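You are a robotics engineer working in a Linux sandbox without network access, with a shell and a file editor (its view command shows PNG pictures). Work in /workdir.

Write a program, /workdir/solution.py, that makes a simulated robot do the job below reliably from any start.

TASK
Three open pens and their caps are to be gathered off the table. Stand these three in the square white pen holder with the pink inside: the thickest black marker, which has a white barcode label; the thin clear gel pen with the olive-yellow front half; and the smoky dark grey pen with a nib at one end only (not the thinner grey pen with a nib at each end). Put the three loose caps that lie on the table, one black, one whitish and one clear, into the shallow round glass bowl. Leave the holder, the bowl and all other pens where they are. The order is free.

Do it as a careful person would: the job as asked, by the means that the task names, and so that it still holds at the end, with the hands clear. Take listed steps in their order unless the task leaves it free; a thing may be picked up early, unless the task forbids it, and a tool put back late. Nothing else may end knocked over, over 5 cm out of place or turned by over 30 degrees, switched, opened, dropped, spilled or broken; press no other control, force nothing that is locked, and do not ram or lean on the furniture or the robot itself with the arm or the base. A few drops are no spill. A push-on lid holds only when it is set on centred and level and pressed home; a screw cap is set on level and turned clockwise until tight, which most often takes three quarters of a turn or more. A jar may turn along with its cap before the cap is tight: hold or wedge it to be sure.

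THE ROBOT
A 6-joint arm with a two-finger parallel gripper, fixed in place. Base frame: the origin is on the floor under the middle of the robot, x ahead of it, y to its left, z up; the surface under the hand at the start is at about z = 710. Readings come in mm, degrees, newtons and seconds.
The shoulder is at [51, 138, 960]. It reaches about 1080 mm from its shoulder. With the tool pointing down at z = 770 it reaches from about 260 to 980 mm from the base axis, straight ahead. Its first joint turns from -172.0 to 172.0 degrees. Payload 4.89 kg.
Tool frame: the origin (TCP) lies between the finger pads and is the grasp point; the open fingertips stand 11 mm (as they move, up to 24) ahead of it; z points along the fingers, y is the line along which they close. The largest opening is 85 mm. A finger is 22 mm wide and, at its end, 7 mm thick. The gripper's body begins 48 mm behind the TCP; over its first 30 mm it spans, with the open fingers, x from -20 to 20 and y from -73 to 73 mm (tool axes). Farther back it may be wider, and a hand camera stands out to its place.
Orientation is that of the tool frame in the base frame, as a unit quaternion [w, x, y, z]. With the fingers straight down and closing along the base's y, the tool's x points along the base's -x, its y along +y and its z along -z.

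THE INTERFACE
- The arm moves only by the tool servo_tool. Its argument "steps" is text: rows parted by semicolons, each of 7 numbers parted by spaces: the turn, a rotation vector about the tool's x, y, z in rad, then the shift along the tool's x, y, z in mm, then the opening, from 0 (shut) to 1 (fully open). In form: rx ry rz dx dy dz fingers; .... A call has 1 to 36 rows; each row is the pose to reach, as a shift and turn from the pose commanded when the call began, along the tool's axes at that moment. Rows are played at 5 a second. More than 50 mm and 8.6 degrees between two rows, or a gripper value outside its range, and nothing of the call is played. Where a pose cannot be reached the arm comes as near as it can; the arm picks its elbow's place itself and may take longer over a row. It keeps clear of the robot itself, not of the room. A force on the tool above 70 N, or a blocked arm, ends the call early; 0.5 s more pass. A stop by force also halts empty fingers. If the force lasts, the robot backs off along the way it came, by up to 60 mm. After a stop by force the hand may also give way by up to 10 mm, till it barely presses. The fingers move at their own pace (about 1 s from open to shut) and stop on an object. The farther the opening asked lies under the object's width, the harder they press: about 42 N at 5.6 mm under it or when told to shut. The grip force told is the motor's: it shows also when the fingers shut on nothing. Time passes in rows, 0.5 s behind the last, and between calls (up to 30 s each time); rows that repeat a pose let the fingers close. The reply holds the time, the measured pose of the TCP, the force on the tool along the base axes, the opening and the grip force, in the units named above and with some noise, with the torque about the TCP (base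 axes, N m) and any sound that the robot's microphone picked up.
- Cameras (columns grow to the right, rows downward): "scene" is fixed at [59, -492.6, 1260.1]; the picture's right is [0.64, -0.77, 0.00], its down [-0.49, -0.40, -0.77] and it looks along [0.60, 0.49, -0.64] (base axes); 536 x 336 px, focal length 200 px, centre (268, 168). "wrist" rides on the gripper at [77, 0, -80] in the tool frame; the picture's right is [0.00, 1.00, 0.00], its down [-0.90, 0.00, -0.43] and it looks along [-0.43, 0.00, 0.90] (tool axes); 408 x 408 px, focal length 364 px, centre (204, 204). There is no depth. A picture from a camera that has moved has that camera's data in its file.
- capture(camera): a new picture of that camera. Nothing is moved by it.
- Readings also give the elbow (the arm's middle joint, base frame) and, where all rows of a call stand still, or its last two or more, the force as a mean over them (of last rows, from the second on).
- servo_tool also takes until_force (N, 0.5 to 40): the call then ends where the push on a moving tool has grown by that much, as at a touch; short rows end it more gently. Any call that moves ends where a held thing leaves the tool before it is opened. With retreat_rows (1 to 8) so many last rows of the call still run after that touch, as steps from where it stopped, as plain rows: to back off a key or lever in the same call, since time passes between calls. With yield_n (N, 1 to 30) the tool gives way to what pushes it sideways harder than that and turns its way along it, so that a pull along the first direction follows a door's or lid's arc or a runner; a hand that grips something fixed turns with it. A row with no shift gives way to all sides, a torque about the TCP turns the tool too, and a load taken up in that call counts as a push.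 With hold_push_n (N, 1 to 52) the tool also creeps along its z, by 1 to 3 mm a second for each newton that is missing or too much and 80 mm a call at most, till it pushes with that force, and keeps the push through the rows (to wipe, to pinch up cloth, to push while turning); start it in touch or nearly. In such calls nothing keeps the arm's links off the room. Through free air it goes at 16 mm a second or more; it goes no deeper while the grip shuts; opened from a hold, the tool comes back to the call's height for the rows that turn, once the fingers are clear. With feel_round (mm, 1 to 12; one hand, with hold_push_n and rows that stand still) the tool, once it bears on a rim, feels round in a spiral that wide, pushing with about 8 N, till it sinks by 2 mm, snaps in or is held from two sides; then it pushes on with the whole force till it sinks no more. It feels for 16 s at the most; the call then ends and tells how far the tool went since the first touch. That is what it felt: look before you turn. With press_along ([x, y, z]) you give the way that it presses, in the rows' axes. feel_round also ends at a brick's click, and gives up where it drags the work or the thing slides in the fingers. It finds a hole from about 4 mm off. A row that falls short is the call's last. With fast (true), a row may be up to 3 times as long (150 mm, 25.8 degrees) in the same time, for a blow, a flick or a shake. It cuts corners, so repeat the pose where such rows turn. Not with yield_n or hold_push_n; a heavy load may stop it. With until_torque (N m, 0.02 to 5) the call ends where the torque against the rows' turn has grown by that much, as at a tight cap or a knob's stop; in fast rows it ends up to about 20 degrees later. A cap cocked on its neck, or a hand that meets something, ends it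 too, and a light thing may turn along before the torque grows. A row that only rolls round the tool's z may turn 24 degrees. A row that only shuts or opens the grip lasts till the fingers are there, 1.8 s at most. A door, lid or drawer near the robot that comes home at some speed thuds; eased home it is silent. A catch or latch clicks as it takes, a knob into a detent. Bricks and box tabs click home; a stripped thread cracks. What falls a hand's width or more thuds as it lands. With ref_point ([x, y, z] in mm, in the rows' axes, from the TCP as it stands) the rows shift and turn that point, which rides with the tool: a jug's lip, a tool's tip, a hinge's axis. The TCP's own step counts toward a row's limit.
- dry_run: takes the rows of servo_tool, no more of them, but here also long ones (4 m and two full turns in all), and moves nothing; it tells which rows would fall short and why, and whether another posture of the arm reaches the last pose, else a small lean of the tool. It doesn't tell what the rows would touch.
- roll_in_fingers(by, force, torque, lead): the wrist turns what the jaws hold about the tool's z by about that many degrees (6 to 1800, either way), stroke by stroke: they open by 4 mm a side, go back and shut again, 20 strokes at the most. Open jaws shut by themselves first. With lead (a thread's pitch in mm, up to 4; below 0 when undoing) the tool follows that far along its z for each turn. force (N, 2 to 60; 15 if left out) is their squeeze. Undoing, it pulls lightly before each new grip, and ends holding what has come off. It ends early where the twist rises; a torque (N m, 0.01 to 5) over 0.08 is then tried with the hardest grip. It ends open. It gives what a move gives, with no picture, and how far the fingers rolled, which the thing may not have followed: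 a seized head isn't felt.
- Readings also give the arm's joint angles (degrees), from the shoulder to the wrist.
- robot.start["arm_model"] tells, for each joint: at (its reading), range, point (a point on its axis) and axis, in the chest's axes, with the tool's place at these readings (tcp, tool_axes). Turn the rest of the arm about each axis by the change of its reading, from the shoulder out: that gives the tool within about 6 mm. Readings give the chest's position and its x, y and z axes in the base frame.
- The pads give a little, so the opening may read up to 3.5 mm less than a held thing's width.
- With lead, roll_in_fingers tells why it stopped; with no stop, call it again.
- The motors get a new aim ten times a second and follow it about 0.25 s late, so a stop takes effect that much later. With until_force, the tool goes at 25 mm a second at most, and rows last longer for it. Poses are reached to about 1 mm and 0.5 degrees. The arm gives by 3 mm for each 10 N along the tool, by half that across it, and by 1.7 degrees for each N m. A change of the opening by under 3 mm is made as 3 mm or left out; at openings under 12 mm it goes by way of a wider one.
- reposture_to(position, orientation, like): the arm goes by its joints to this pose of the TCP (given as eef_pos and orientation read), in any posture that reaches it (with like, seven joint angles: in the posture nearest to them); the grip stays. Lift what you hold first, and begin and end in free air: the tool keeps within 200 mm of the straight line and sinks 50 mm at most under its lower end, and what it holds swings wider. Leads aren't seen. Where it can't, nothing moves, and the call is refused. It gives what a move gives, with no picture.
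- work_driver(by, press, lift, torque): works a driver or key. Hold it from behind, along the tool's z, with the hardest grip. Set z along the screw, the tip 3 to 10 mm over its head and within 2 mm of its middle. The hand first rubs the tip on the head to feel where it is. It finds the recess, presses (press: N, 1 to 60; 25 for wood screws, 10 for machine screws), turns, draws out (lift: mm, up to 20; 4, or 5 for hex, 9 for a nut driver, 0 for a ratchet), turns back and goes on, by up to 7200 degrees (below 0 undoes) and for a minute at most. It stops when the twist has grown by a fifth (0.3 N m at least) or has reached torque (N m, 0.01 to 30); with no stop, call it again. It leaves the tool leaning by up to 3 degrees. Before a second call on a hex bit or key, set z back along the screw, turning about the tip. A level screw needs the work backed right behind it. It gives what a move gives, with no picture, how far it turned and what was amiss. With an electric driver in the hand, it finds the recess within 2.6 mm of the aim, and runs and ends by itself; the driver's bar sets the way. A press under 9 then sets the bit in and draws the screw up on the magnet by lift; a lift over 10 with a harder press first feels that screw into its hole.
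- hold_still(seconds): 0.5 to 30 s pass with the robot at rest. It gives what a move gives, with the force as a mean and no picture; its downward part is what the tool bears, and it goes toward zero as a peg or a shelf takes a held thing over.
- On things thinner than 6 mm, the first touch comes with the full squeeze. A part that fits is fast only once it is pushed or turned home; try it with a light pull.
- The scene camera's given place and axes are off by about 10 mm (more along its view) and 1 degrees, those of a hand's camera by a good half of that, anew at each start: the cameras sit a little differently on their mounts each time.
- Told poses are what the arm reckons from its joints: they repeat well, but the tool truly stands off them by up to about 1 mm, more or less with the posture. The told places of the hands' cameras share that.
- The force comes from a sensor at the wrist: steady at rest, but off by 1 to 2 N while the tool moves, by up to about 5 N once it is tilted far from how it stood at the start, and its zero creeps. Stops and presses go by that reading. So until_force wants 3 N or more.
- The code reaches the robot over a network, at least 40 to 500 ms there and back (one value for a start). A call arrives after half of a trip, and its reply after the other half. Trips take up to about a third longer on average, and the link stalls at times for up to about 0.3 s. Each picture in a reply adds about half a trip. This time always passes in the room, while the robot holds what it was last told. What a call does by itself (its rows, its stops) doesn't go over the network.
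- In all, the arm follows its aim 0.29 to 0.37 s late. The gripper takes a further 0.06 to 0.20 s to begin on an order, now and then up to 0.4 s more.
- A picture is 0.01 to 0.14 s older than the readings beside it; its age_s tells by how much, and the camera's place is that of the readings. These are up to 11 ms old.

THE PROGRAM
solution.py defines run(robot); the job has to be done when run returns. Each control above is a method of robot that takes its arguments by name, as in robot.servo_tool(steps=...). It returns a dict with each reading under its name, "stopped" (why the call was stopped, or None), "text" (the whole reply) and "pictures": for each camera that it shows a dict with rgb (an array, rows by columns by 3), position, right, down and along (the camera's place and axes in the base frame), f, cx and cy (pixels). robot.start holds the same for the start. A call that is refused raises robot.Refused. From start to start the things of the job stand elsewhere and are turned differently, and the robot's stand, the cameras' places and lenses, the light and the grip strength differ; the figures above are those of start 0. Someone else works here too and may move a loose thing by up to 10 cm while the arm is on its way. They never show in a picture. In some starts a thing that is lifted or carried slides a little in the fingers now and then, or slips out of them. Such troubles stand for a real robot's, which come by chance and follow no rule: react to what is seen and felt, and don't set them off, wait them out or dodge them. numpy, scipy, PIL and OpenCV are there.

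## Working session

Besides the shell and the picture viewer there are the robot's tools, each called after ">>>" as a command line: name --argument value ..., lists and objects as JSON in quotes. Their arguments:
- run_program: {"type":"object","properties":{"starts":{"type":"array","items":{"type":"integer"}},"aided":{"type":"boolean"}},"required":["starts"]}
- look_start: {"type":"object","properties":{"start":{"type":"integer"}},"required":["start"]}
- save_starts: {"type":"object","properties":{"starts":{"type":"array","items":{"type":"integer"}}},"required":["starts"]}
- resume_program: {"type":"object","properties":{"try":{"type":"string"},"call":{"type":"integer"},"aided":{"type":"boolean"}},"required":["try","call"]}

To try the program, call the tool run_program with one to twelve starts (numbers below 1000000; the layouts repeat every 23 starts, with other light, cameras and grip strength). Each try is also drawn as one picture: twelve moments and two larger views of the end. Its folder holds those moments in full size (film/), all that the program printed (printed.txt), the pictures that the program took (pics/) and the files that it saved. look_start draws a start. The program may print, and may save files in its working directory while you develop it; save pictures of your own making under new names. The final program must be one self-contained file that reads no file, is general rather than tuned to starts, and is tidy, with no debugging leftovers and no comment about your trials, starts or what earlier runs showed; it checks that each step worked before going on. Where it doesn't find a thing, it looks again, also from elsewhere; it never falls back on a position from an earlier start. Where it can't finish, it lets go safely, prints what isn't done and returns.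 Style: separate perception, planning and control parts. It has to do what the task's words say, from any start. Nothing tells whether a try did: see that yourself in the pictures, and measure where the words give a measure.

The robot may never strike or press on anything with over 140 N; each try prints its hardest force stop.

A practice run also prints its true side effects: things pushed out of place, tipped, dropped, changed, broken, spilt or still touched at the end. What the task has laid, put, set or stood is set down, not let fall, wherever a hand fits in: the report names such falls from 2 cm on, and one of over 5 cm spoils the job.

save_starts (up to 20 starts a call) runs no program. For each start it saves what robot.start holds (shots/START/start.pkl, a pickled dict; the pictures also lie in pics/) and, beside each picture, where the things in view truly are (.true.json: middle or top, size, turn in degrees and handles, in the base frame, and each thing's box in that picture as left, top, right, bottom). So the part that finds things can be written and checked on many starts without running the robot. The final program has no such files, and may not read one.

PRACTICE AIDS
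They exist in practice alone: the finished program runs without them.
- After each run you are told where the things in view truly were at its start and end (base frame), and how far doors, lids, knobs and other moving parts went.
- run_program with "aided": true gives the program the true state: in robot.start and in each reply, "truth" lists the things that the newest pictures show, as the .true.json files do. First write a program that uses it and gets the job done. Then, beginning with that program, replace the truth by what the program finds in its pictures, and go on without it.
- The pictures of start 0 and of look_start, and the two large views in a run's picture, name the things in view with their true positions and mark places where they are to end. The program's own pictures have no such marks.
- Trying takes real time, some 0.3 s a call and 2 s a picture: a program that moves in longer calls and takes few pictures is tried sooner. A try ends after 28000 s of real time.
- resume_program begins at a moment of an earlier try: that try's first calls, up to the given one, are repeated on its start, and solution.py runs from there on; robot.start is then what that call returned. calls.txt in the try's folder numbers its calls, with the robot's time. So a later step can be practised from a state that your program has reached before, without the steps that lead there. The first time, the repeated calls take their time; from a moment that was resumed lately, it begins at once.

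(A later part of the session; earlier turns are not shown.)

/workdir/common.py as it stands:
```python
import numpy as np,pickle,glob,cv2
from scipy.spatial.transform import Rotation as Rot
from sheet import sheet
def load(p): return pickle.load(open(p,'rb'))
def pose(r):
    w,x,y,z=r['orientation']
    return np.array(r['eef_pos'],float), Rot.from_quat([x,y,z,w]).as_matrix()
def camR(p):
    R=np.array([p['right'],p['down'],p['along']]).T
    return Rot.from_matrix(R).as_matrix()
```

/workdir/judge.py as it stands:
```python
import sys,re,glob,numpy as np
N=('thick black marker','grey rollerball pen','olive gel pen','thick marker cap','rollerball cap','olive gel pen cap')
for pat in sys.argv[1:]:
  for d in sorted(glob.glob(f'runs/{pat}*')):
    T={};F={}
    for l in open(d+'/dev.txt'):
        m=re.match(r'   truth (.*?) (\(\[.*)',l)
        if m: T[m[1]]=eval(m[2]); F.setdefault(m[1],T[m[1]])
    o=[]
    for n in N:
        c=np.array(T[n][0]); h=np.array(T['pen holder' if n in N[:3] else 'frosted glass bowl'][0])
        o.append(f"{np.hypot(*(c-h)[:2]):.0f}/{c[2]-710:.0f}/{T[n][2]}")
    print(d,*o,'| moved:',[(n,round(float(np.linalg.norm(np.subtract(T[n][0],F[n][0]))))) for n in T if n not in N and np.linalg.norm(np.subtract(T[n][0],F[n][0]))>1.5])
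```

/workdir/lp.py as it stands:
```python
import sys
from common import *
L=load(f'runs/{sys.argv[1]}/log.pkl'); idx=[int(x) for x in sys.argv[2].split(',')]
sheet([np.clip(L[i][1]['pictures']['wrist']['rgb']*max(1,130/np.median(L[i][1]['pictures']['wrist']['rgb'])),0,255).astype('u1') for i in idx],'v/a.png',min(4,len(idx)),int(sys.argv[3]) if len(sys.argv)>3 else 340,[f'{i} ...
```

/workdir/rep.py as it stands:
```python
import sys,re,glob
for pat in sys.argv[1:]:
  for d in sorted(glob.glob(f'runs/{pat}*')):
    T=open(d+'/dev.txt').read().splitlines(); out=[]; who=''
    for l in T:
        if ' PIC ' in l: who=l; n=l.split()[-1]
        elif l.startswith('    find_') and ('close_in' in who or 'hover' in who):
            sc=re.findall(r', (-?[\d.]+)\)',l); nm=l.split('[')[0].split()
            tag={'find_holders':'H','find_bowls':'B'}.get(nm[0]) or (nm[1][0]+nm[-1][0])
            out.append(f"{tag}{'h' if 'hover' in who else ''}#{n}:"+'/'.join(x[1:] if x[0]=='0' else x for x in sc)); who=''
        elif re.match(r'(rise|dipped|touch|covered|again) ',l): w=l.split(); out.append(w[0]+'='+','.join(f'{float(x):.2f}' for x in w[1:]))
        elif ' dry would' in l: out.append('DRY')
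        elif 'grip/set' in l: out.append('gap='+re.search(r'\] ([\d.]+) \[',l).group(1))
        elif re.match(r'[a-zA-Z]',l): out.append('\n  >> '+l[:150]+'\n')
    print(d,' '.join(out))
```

```bash
cd /workdir && python3 rep.py 011; python3 judge.py 011
```

```text
runs/011_start11 DRY H#15:.96 bm#16:.53/.19 bmh#17:.67/.22 gap=16.3 DRY H#18:.97 dipped=0.17 covered=1536.00 sp#21:.74/.38 sph#22:.76/.39 gap=10.4 DRY H#23:.91 dipped=0.34 covered=451.00 op#26:.83/.7 oph#27:.9/.32 gap=8.0 DRY H#28:.88 dipped=0.36 covered=222.00 B#31:.86 bc#32:.73/.15 bch#33:.59 gap=16.8 B#34:.83 touch=7.90 covered=1375.00 wc#36:.61/.27 wch#37:.59/.28 gap=11.6 B#38:.84 touch=7.57 covered=914.00 cc#40:.82 cch#41:.77 gap=10.4 B#42:.81 touch=7.90 covered=422.00 
  >> All three pens stand in the holder and all three caps lie in the bowl.
 
  >> cpu 35

runs/011_start12 H#15:.98/.39 bm#16:.57/.28 bmh#17:.68/.16 gap=16.5 H#18:.98/.4 dipped=0.16 covered=1505.00 sp#21:.67/.35 sph#22:.76/.4 gap=10.5 H#23:.93 dipped=0.38 covered=507.00 op#26:.82/.68 oph#27:.89/.38 gap=8.1 
  >> olive gel pen: it slipped out of the fingers
 op#28:.86/.67 oph#29:.93/.39 gap=8.1 H#30:.91/.43 dipped=0.43 covered=223.00 B#33:.78 bc#34:.69/.13 bch#35:.56 gap=16.8 B#36:.76 touch=7.80 covered=926.00 wc#38:.58/.28 wch#39:.57/.27 gap=11.7 B#40:.76 touch=7.70 covered=603.00 cc#42:.82 cch#43:.8 gap=10.8 
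  >> clear cap: it slipped out of the fingers
 cc#44:.08/.08 cc#58:.8 cch#59:.8 gap=10.5 B#60:.76 touch=7.00 covered=412.00 
  >> All three pens stand in the holder and all three caps lie in the bowl.
 
  >> cpu 42

runs/011_start13 H#15:.96 bm#16:.57/.18 bmh#17:.68/.19 gap=16.3 H#18:.97 dipped=0.12 covered=1188.00 sp#21:.68/.33 sph#22:.78/.4 gap=10.4 H#23:.93 dipped=0.35 covered=308.00 op#26:.87/.67 oph#27:.92/.35 gap=8.0 H#28:.91 dipped=0.42 covered=213.00 B#31:.87 bc#32:.67/.11 bch#33:.55 gap=17.3 B#34:.83 touch=8.20 covered=1224.00 wc#36:.59 wch#37:.57/.26 gap=11.5 B#38:.85 touch=7.72 covered=655.00 cc#40:.84 cch#41:.79 gap=8.8 B#42:.82 touch=9.10 covered=386.00 
  >> All three pens stand in the holder and all three caps lie in the bowl.
 
  >> cpu 36

runs/011_start14 H#15:.97 bm#16:.56/.18 bmh#17:.63/.22 gap=16.3 H#18:.98 dipped=0.15 covered=1070.00 sp#21:.59/.28 sph#22:.74/.37 gap=10.3 H#23:.93 dipped=0.37 covered=424.00 op#26:.82/.69 oph#27:.84/.34 gap=8.1 H#28:.91 dipped=0.42 covered=240.00 B#31:.85 bc#32:.65/.1 bch#33:.49 gap=16.8 B#34:.84 touch=7.70 covered=975.00 wc#36:.47/.25 wch#37:.46/.25 gap=11.5 B#38:.76 touch=7.07 covered=558.00 cc#40:.85 cch#41:.78 gap=10.3 B#42:.83 touch=7.70 covered=446.00 
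  >> All three pens stand in the holder and all three caps lie in the bowl.
 
  >> cpu 36

runs/011_start15 H#15:.97 bm#16:.55/.25 bmh#17:.67/.23 gap=16.3 H#18:.96 dipped=0.14 covered=1040.00 sp#21:.7/.35 sph#22:.73/.38 gap=10.5 H#23:.91 dipped=0.36 covered=335.00 op#26:.79/.7 oph#27:.89/.34 gap=8.2 H#28:.91 dipped=0.40 covered=230.00 B#31:.85 bc#32:.72/.14 bch#33:.57/.1 gap=16.7 B#34:.85 touch=8.00 covered=950.00 wc#36:.54/.26 wch#37:.55/.24 gap=11.2 B#38:.84 touch=8.28 covered=565.00 cc#40:.85 cch#41:.8 gap=10.5 B#42:.85 touch=7.70 covered=525.00 
  >> All three pens stand in the holder and all three caps lie in the bowl.
 
  >> cpu 36

runs/011_start16 H#15:.98 bm#16:.56/.14 bmh#17:.67/.19 gap=16.4 H#18:.98 dipped=0.10 covered=1021.00 sp#21:.69/.35 sph#22:.8/.41 gap=10.4 H#23:.93 dipped=0.32 covered=417.00 op#26:.83/.68 oph#27:.94/.34 gap=8.0 
  >> olive gel pen: it slipped out of the fingers
 op#28:.68/.66 op#29:.96/.67 op#30:.93/.71 oph#31:.92/.34 gap=8.0 
  >> olive gel pen: it slipped out of the fingers
 op#32:.83/.66 op#33:.9/.69 oph#34:.9/.35 gap=8.0 DRY H#35:.9 dipped=0.33 covered=155.00 B#38:.84 bc#39:.65/.13 bch#40:.49/.1 gap=16.8 B#41:.86 touch=7.50 covered=1356.00 wc#43:.61/.33 wch#44:.53/.26 gap=11.6 B#45:.84 touch=8.68 covered=799.00 cc#47:.83 cch#48:.81 gap=10.4 B#49:.77 touch=7.80 covered=460.00 
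  >> All three pens stand in the holder and all three caps lie in the bowl.
 
  >> cpu 37

runs/011_start11 24/65/169 30/62/173 22/71/168 25/15/91 17/15/90 27/12/90 | moved: []
runs/011_start12 25/65/168 30/62/172 20/70/165 25/15/91 16/15/90 26/12/90 | moved: []
runs/011_start13 23/65/168 28/62/170 20/70/167 26/15/91 15/13/90 25/12/90 | moved: []
runs/011_start14 24/65/168 27/62/168 20/70/166 25/15/91 16/13/90 26/12/90 | moved: [('frosted glass bowl', 2)]
runs/011_start15 24/65/168 29/62/171 21/71/168 25/15/91 17/13/90 26/12/90 | moved: []
runs/011_start16 25/65/169 31/62/173 21/71/168 25/15/91 16/13/90 26/12/90 | moved: []
```

View /workdir/runs/011_start12/film.png

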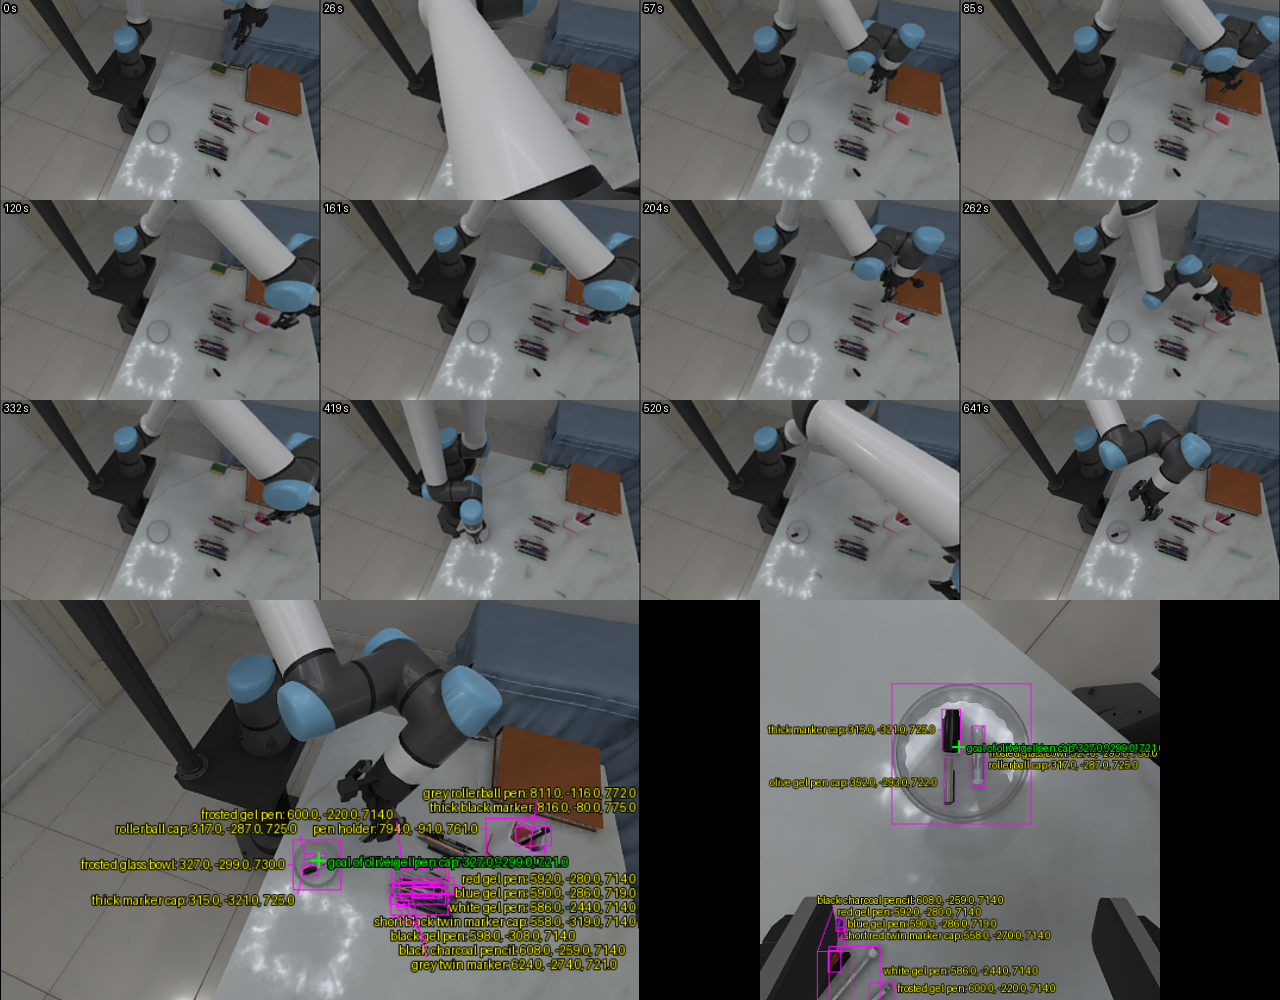

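```bash
cd /workdir && grep -n -A32 "PIC 43" runs/011_start12/dev.txt | cut -c1-220; grep -n "truth olive gel pen cap" runs/011_start12/dev.txt; export OMP_NUM_THREADS=1; python3 lp.py 011_start12 44,45,46,58 400
```

```text
351:196 gather/deliver/hover/look_from/look/picture PIC 43
352-    find_sticks clear cap [([748.4, -437.2], 171.4, 0.8)]
353-197 gather/deliver/pick/move 500.0 [749.2, -437.3, 759.9] 20.7 [-0.1, 0.1, 0.8] -33.2 
354-198 gather/deliver/pick/feel 504.1 [747.7, -437.4, 734.6] 20.4 [0.6, 0.2, 0.6] -33.4 stopped in row 16: the force on the tool changed by as much as was asked; the commanded pose now lies on the row's line, as far alo
355-199 gather/deliver/pick/move 506.0 [748.3, -436.7, 735.5] 20.7 [0.7, -0.4, 0.3] -33.2 
356-200 gather/deliver/pick/grip/set_fingers 507.8 [748.3, -436.8, 735.5] 10.8 [0.5, -0.2, 0.1] -33.2 
357-   truth olive gel pen cap ([750.0, -437.0, 715.0], 81.0, 90)
358-201 gather/deliver/pick/move 510.6 [748.4, -438.1, 789.1] 10.8 [0.0, -0.8, 0.1] -33.5 
359-   truth olive gel pen cap ([750.0, -438.0, 768.0], 81.0, 90)
360-203 gather/deliver/receive/locate/search/close_in/tour/look_from/travel/rise/move 513.5 [748.2, -437.6, 898.9] 4.5 [0.3, -0.7, -0.5] -33.5 
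361-   truth olive gel pen cap ([750.0, -438.0, 925.0], -124.0, 99)
362-clear cap: it slipped out of the fingers
363-205 gather/deliver/search/close_in/tour/look_from/travel/move 515.8 [721.1, -433.0, 885.9] 85.2 [0.4, -0.9, 1.1] -33.5 
364-   truth olive gel pen cap ([474.0, -454.0, 714.0], 72.0, 90)
365-206 gather/deliver/search/close_in/tour/look_from/look/picture PIC 44
366-    find_sticks clear cap [([669.4, -328.6], 5.9, 0.08), ([906.2, -350.9], 216.1, 0.08)]
367-208 gather/deliver/search/all_leads/tour/look_from/travel/move 519.8 [748.7, -357.2, 1027.4] 85.2 [0.1, -0.3, 0.1] -6.9 
368-209 gather/deliver/search/all_leads/tour/look_from/look/picture PIC 45
369-211 gather/deliver/search/all_leads/tour/look_from/travel/move 523.4 [678.4, -477.6, 1027.6] 85.2 [0.8, -0.1, 0.6] -16.6 
370-212 gather/deliver/search/all_leads/tour/look_from/look/picture PIC 46
371-    find_sticks clear cap [([916.0, -334.3], 221.9, 0.12), ([786.1, -177.1], 63.9, 0.11)]
372-    find_sticks clear cap [([1001.8, -619.9], 65.1, 0.11), ([995.0, -631.2], 58.3, 0.1)]
373-214 gather/deliver/search/all_leads/survey/tour/look_from/travel/move 533.2 [395.2, 262.4, 1020.6] 85.2 [0.4, -0.6, 0.6] 8.9 
374-215 gather/deliver/search/all_leads/survey/tour/look_from/travel/move 537.4 [253.0, 298.4, 1017.4] 85.2 [0.8, -0.8, 0.2] 14.0 
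375-216 gather/deliver/search/all_leads/survey/tour/look_from/look/picture PIC 47
376-218 gather/deliver/search/all_leads/survey/tour/look_from/travel/move 542.1 [383.8, 73.4, 1016.5] 85.2 [0.1, 0.0, 0.3] 7.2 
377-219 gather/deliver/search/all_leads/survey/tour/look_from/look/picture PIC 48
378-221 gather/deliver/search/all_leads/survey/tour/look_from/travel/move 546.1 [373.7, -116.2, 1017.1] 85.2 [0.5, 0.1, 0.5] 2.7 
379-222 gather/deliver/search/all_leads/survey/tour/look_from/look/picture PIC 49
380-224 gather/deliver/search/all_leads/survey/tour/look_from/travel/move 550.3 [275.4, -277.7, 1018.7] 85.2 [0.4, 0.0, 0.7] 0.8 
381-225 gather/deliver/search/all_leads/survey/tour/look_from/look/picture PIC 50
382-227 gather/deliver/search/all_leads/survey/tour/look_from/travel/move 554.3 [112.8, -374.6, 1017.0] 85.2 [0.7, 0.1, 0.3] 0.0 
383-228 gather/deliver/search/all_leads/survey/tour/look_from/look/picture PIC 51
10:   truth olive gel pen cap ([750.0, -436.0, 714.0], 81.0, 90)
357:   truth olive gel pen cap ([750.0, -437.0, 715.0], 81.0, 90)
359:   truth olive gel pen cap ([750.0, -438.0, 768.0], 81.0, 90)
361:   truth olive gel pen cap ([750.0, -438.0, 925.0], -124.0, 99)
364:   truth olive gel pen cap ([474.0, -454.0, 714.0], 72.0, 90)
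418:   truth olive gel pen cap ([473.0, -456.0, 714.0], 71.0, 90)
420:   truth olive gel pen cap ([473.0, -455.0, 767.0], 71.0, 90)
422:   truth olive gel pen cap ([474.0, -455.0, 879.0], 71.0, 90)
424:   truth olive gel pen cap ([384.0, -252.0, 878.0], 130.0, 115)
426:   truth olive gel pen cap ([383.0, -251.0, 857.0], 130.0, 115)
430:   truth olive gel pen cap ([352.0, -292.0, 768.0], 129.0, 90)
432:   truth olive gel pen cap ([352.0, -293.0, 723.0], 129.0, 90)
436:   truth olive gel pen cap ([352.0, -293.0, 722.0], 129.0, 90)
```

View /workdir/v/a.png

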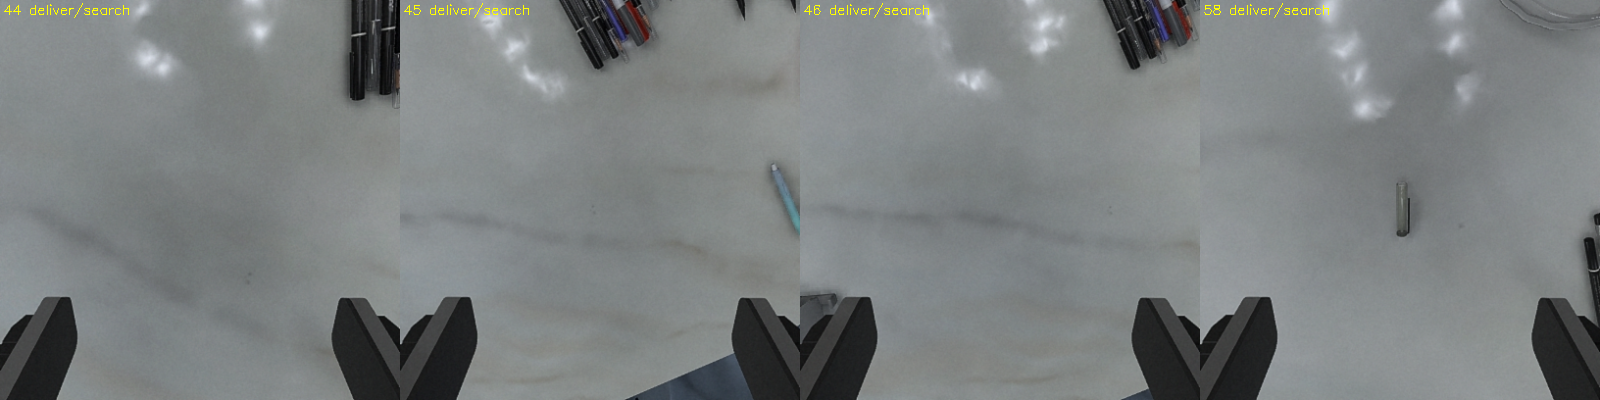

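```bash
cd /workdir && for f in runs/0{05,07,08,09,10,11}*/dev.txt; do grep -B5 -A3 "slipped out" $f | cut -c1-200 | sed "s|gather/deliver/||; s|^|${f:5:11} |" ; done
```

```text
009_start1/    truth thick black marker ([633.0, -97.0, 772.0], -97.0, 90)
009_start1/ 69 receive/locate/search/close_in/look_from/travel/rise/move 134.6 [574.6, -89.0, 894.4] 16.4 [-1.9, 1.3, -1.2] 160.3 
009_start1/    truth thick black marker ([633.0, -97.0, 875.0], -97.0, 90)
009_start1/ 70 receive/locate/search/close_in/look_from/travel/move 141.0 [837.0, -133.1, 934.9] 0.0 [0.2, 0.2, -0.4] 28.0 stopped in row 28: the held thing left the tool; the commanded pose is now
009_start1/    truth thick black marker ([805.0, -125.0, 719.0], 34.0, 90)
009_start1/ black marker: it slipped out of the fingers
009_start1/ 72 find_stick/search/close_in/look_from/travel/move 148.0 [834.8, -102.3, 885.8] 85.2 [-0.4, 0.4, -0.2] 169.7 
009_start1/ 73 find_stick/search/close_in/look_from/look/picture PIC 18
009_start1/     find_sticks black marker [([804.9, -125.0], 122.7, 0.26), ([655.8, -157.9], 170.8, 0.17)]
010_start10 113 pick/feel 239.0 [573.9, -66.1, 736.9] 12.6 [-0.1, -0.1, 0.6] 159.5 stopped in row 16: the force on the tool changed by as much as was asked; the commanded pose now lies on the row's
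010_start10 114 pick/move 240.5 [573.3, -67.2, 737.8] 12.6 [0.5, -0.4, -0.4] 159.3 
010_start10 115 pick/grip/set_fingers 242.0 [573.3, -67.2, 737.7] 8.1 [0.7, -0.2, -0.6] 159.3 
010_start10 116 pick/move 243.8 [573.5, -66.5, 790.4] 0.0 [0.2, -0.2, -1.0] 159.4 stopped in row 7: the held thing left the tool; the commanded pose is now the measured one
010_start10    truth olive gel pen ([627.0, -71.0, 714.0], -94.0, 90)
010_start10 olive gel pen: it slipped out of the fingers
010_start10 118 find_stick/search/close_in/tour/look_from/travel/rise/move 245.8 [573.2, -66.4, 897.3] 0.0 [0.4, 0.3, -1.1] 159.4 
010_start10 119 find_stick/search/close_in/tour/look_from/travel/move 247.7 [661.6, -72.3, 886.0] 85.1 [0.3, -0.3, 0.7] 163.8 
010_start10 120 find_stick/search/close_in/tour/look_from/look/picture PIC 28
010_start10 --
010_start10 142 pick/feel 288.6 [633.1, 4.5, 736.8] 12.6 [-0.1, 0.0, 0.4] 168.8 stopped in row 16: the force on the tool changed by as much as was asked; the commanded pose now lies on the row's li
010_start10 143 pick/move 290.1 [633.6, 5.7, 737.8] 12.6 [0.5, -0.2, -0.2] 168.9 
010_start10 144 pick/grip/set_fingers 291.4 [633.5, 5.7, 737.8] 8.1 [0.4, 0.0, -0.2] 169.4 
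010_start10 145 pick/move 293.0 [633.6, 5.4, 783.1] 0.0 [0.4, -0.3, -0.7] 168.9 stopped in row 6: the held thing left the tool; the commanded pose is now the measured one
010_start10    truth olive gel pen ([689.0, 2.0, 714.0], -93.0, 90)
010_start10 olive gel pen: it slipped out of the fingers
010_start10 147 find_stick/search/close_in/tour/look_from/travel/rise/move 295.1 [633.5, 5.7, 896.5] 0.0 [0.2, 0.2, -1.2] 168.9 
010_start10 148 find_stick/search/close_in/tour/look_from/travel/move 297.0 [716.8, 1.0, 886.8] 84.7 [0.3, 0.0, 0.1] 171.7 
010_start10 149 find_stick/search/close_in/tour/look_from/look/picture PIC 33
011_start12 115 pick/feel 290.1 [573.0, -66.9, 737.0] 12.9 [-0.4, -0.8, 0.6] 158.9 stopped in row 16: the force on the tool changed by as much as was asked; the commanded pose now lies on the row's
011_start12 116 pick/move 291.9 [573.8, -66.5, 737.2] 12.9 [-0.3, -0.6, -0.5] 159.0 
011_start12 117 pick/grip/set_fingers 293.8 [573.8, -66.5, 737.2] 8.1 [-0.1, -0.6, -0.2] 159.0 
011_start12 118 pick/move 295.9 [572.7, -67.4, 788.2] 0.0 [-0.1, -0.6, -1.1] 158.2 stopped in row 6: the held thing left the tool; the commanded pose is now the measured one
011_start12    truth olive gel pen ([630.0, -67.0, 714.0], -95.0, 90)
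011_start12 olive gel pen: it slipped out of the fingers
011_start12 120 search/close_in/tour/look_from/travel/rise/move 298.7 [572.7, -67.1, 896.8] 0.0 [0.2, -1.3, -0.8] 158.2 
011_start12 121 search/close_in/tour/look_from/travel/move 301.0 [659.4, -73.0, 885.8] 85.2 [0.3, -0.7, -0.6] 163.7 
011_start12 122 search/close_in/tour/look_from/look/picture PIC 28
011_start12 --
011_start12    truth olive gel pen cap ([750.0, -437.0, 715.0], 81.0, 90)
011_start12 201 pick/move 510.6 [748.4, -438.1, 789.1] 10.8 [0.0, -0.8, 0.1] -33.5 
011_start12    truth olive gel pen cap ([750.0, -438.0, 768.0], 81.0, 90)
011_start12 203 receive/locate/search/close_in/tour/look_from/travel/rise/move 513.5 [748.2, -437.6, 898.9] 4.5 [0.3, -0.7, -0.5] -33.5 
011_start12    truth olive gel pen cap ([750.0, -438.0, 925.0], -124.0, 99)
011_start12 clear cap: it slipped out of the fingers
011_start12 205 search/close_in/tour/look_from/travel/move 515.8 [721.1, -433.0, 885.9] 85.2 [0.4, -0.9, 1.1] -33.5 
011_start12    truth olive gel pen cap ([474.0, -454.0, 714.0], 72.0, 90)
011_start12 206 search/close_in/tour/look_from/look/picture PIC 44
011_start16 114 pick/grip/set_fingers 308.4 [574.2, -66.7, 737.7] 8.0 [0.1, 0.6, -0.2] 159.4 
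011_start16 115 pick/move 311.4 [574.8, -67.3, 791.3] 8.0 [0.1, 1.0, -0.5] 158.8 
011_start16    truth olive gel pen ([633.0, -71.0, 768.0], -94.0, 90)
011_start16 117 receive/locate/search/close_in/tour/look_from/travel/rise/move 313.9 [574.4, -66.6, 898.2] 0.0 [0.2, 0.7, -0.8] 158.9 stopped in row 6: the held thing left the tool; the commanded p
011_start16    truth olive gel pen ([498.0, -72.0, 714.0], -89.0, 90)
011_start16 olive gel pen: it slipped out of the fingers
011_start16 119 search/close_in/tour/look_from/travel/move 316.9 [662.5, -72.5, 886.0] 84.8 [0.0, 0.3, -0.3] 164.6 
011_start16 120 search/close_in/tour/look_from/look/picture PIC 28
011_start16     find_sticks olive gel pen [([557.5, -71.6], 180.8, 0.68), ([499.6, -72.3], 0.4, 0.66)]
011_start16 --
011_start16    truth olive gel pen ([497.0, -72.0, 768.0], -89.0, 90)
011_start16 140 receive/locate/search/close_in/tour/look_from/travel/rise/move 380.3 [439.4, -72.4, 898.8] 8.0 [0.1, 0.9, -0.6] 139.7 
011_start16    truth olive gel pen ([497.0, -71.0, 875.0], -89.0, 90)
011_start16 141 receive/locate/search/close_in/tour/look_from/travel/move 386.3 [872.9, -176.6, 932.7] 0.0 [-0.2, -0.2, -0.3] 35.9 stopped in row 25: the held thing left the tool; the commanded pos
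011_start16    truth olive gel pen ([835.0, -173.0, 714.0], 24.0, 90)
011_start16 olive gel pen: it slipped out of the fingers
011_start16 143 search/close_in/tour/look_from/travel/move 393.2 [877.0, -136.9, 886.9] 85.3 [0.4, 0.4, 0.5] 160.2 
011_start16 144 search/close_in/tour/look_from/look/picture PIC 32
011_start16     find_sticks olive gel pen [([835.9, -173.8], 113.4, 0.83), ([812.3, -119.5], 293.8, 0.66)]grep: runs/005*/dev.txt: No such file or directory
```

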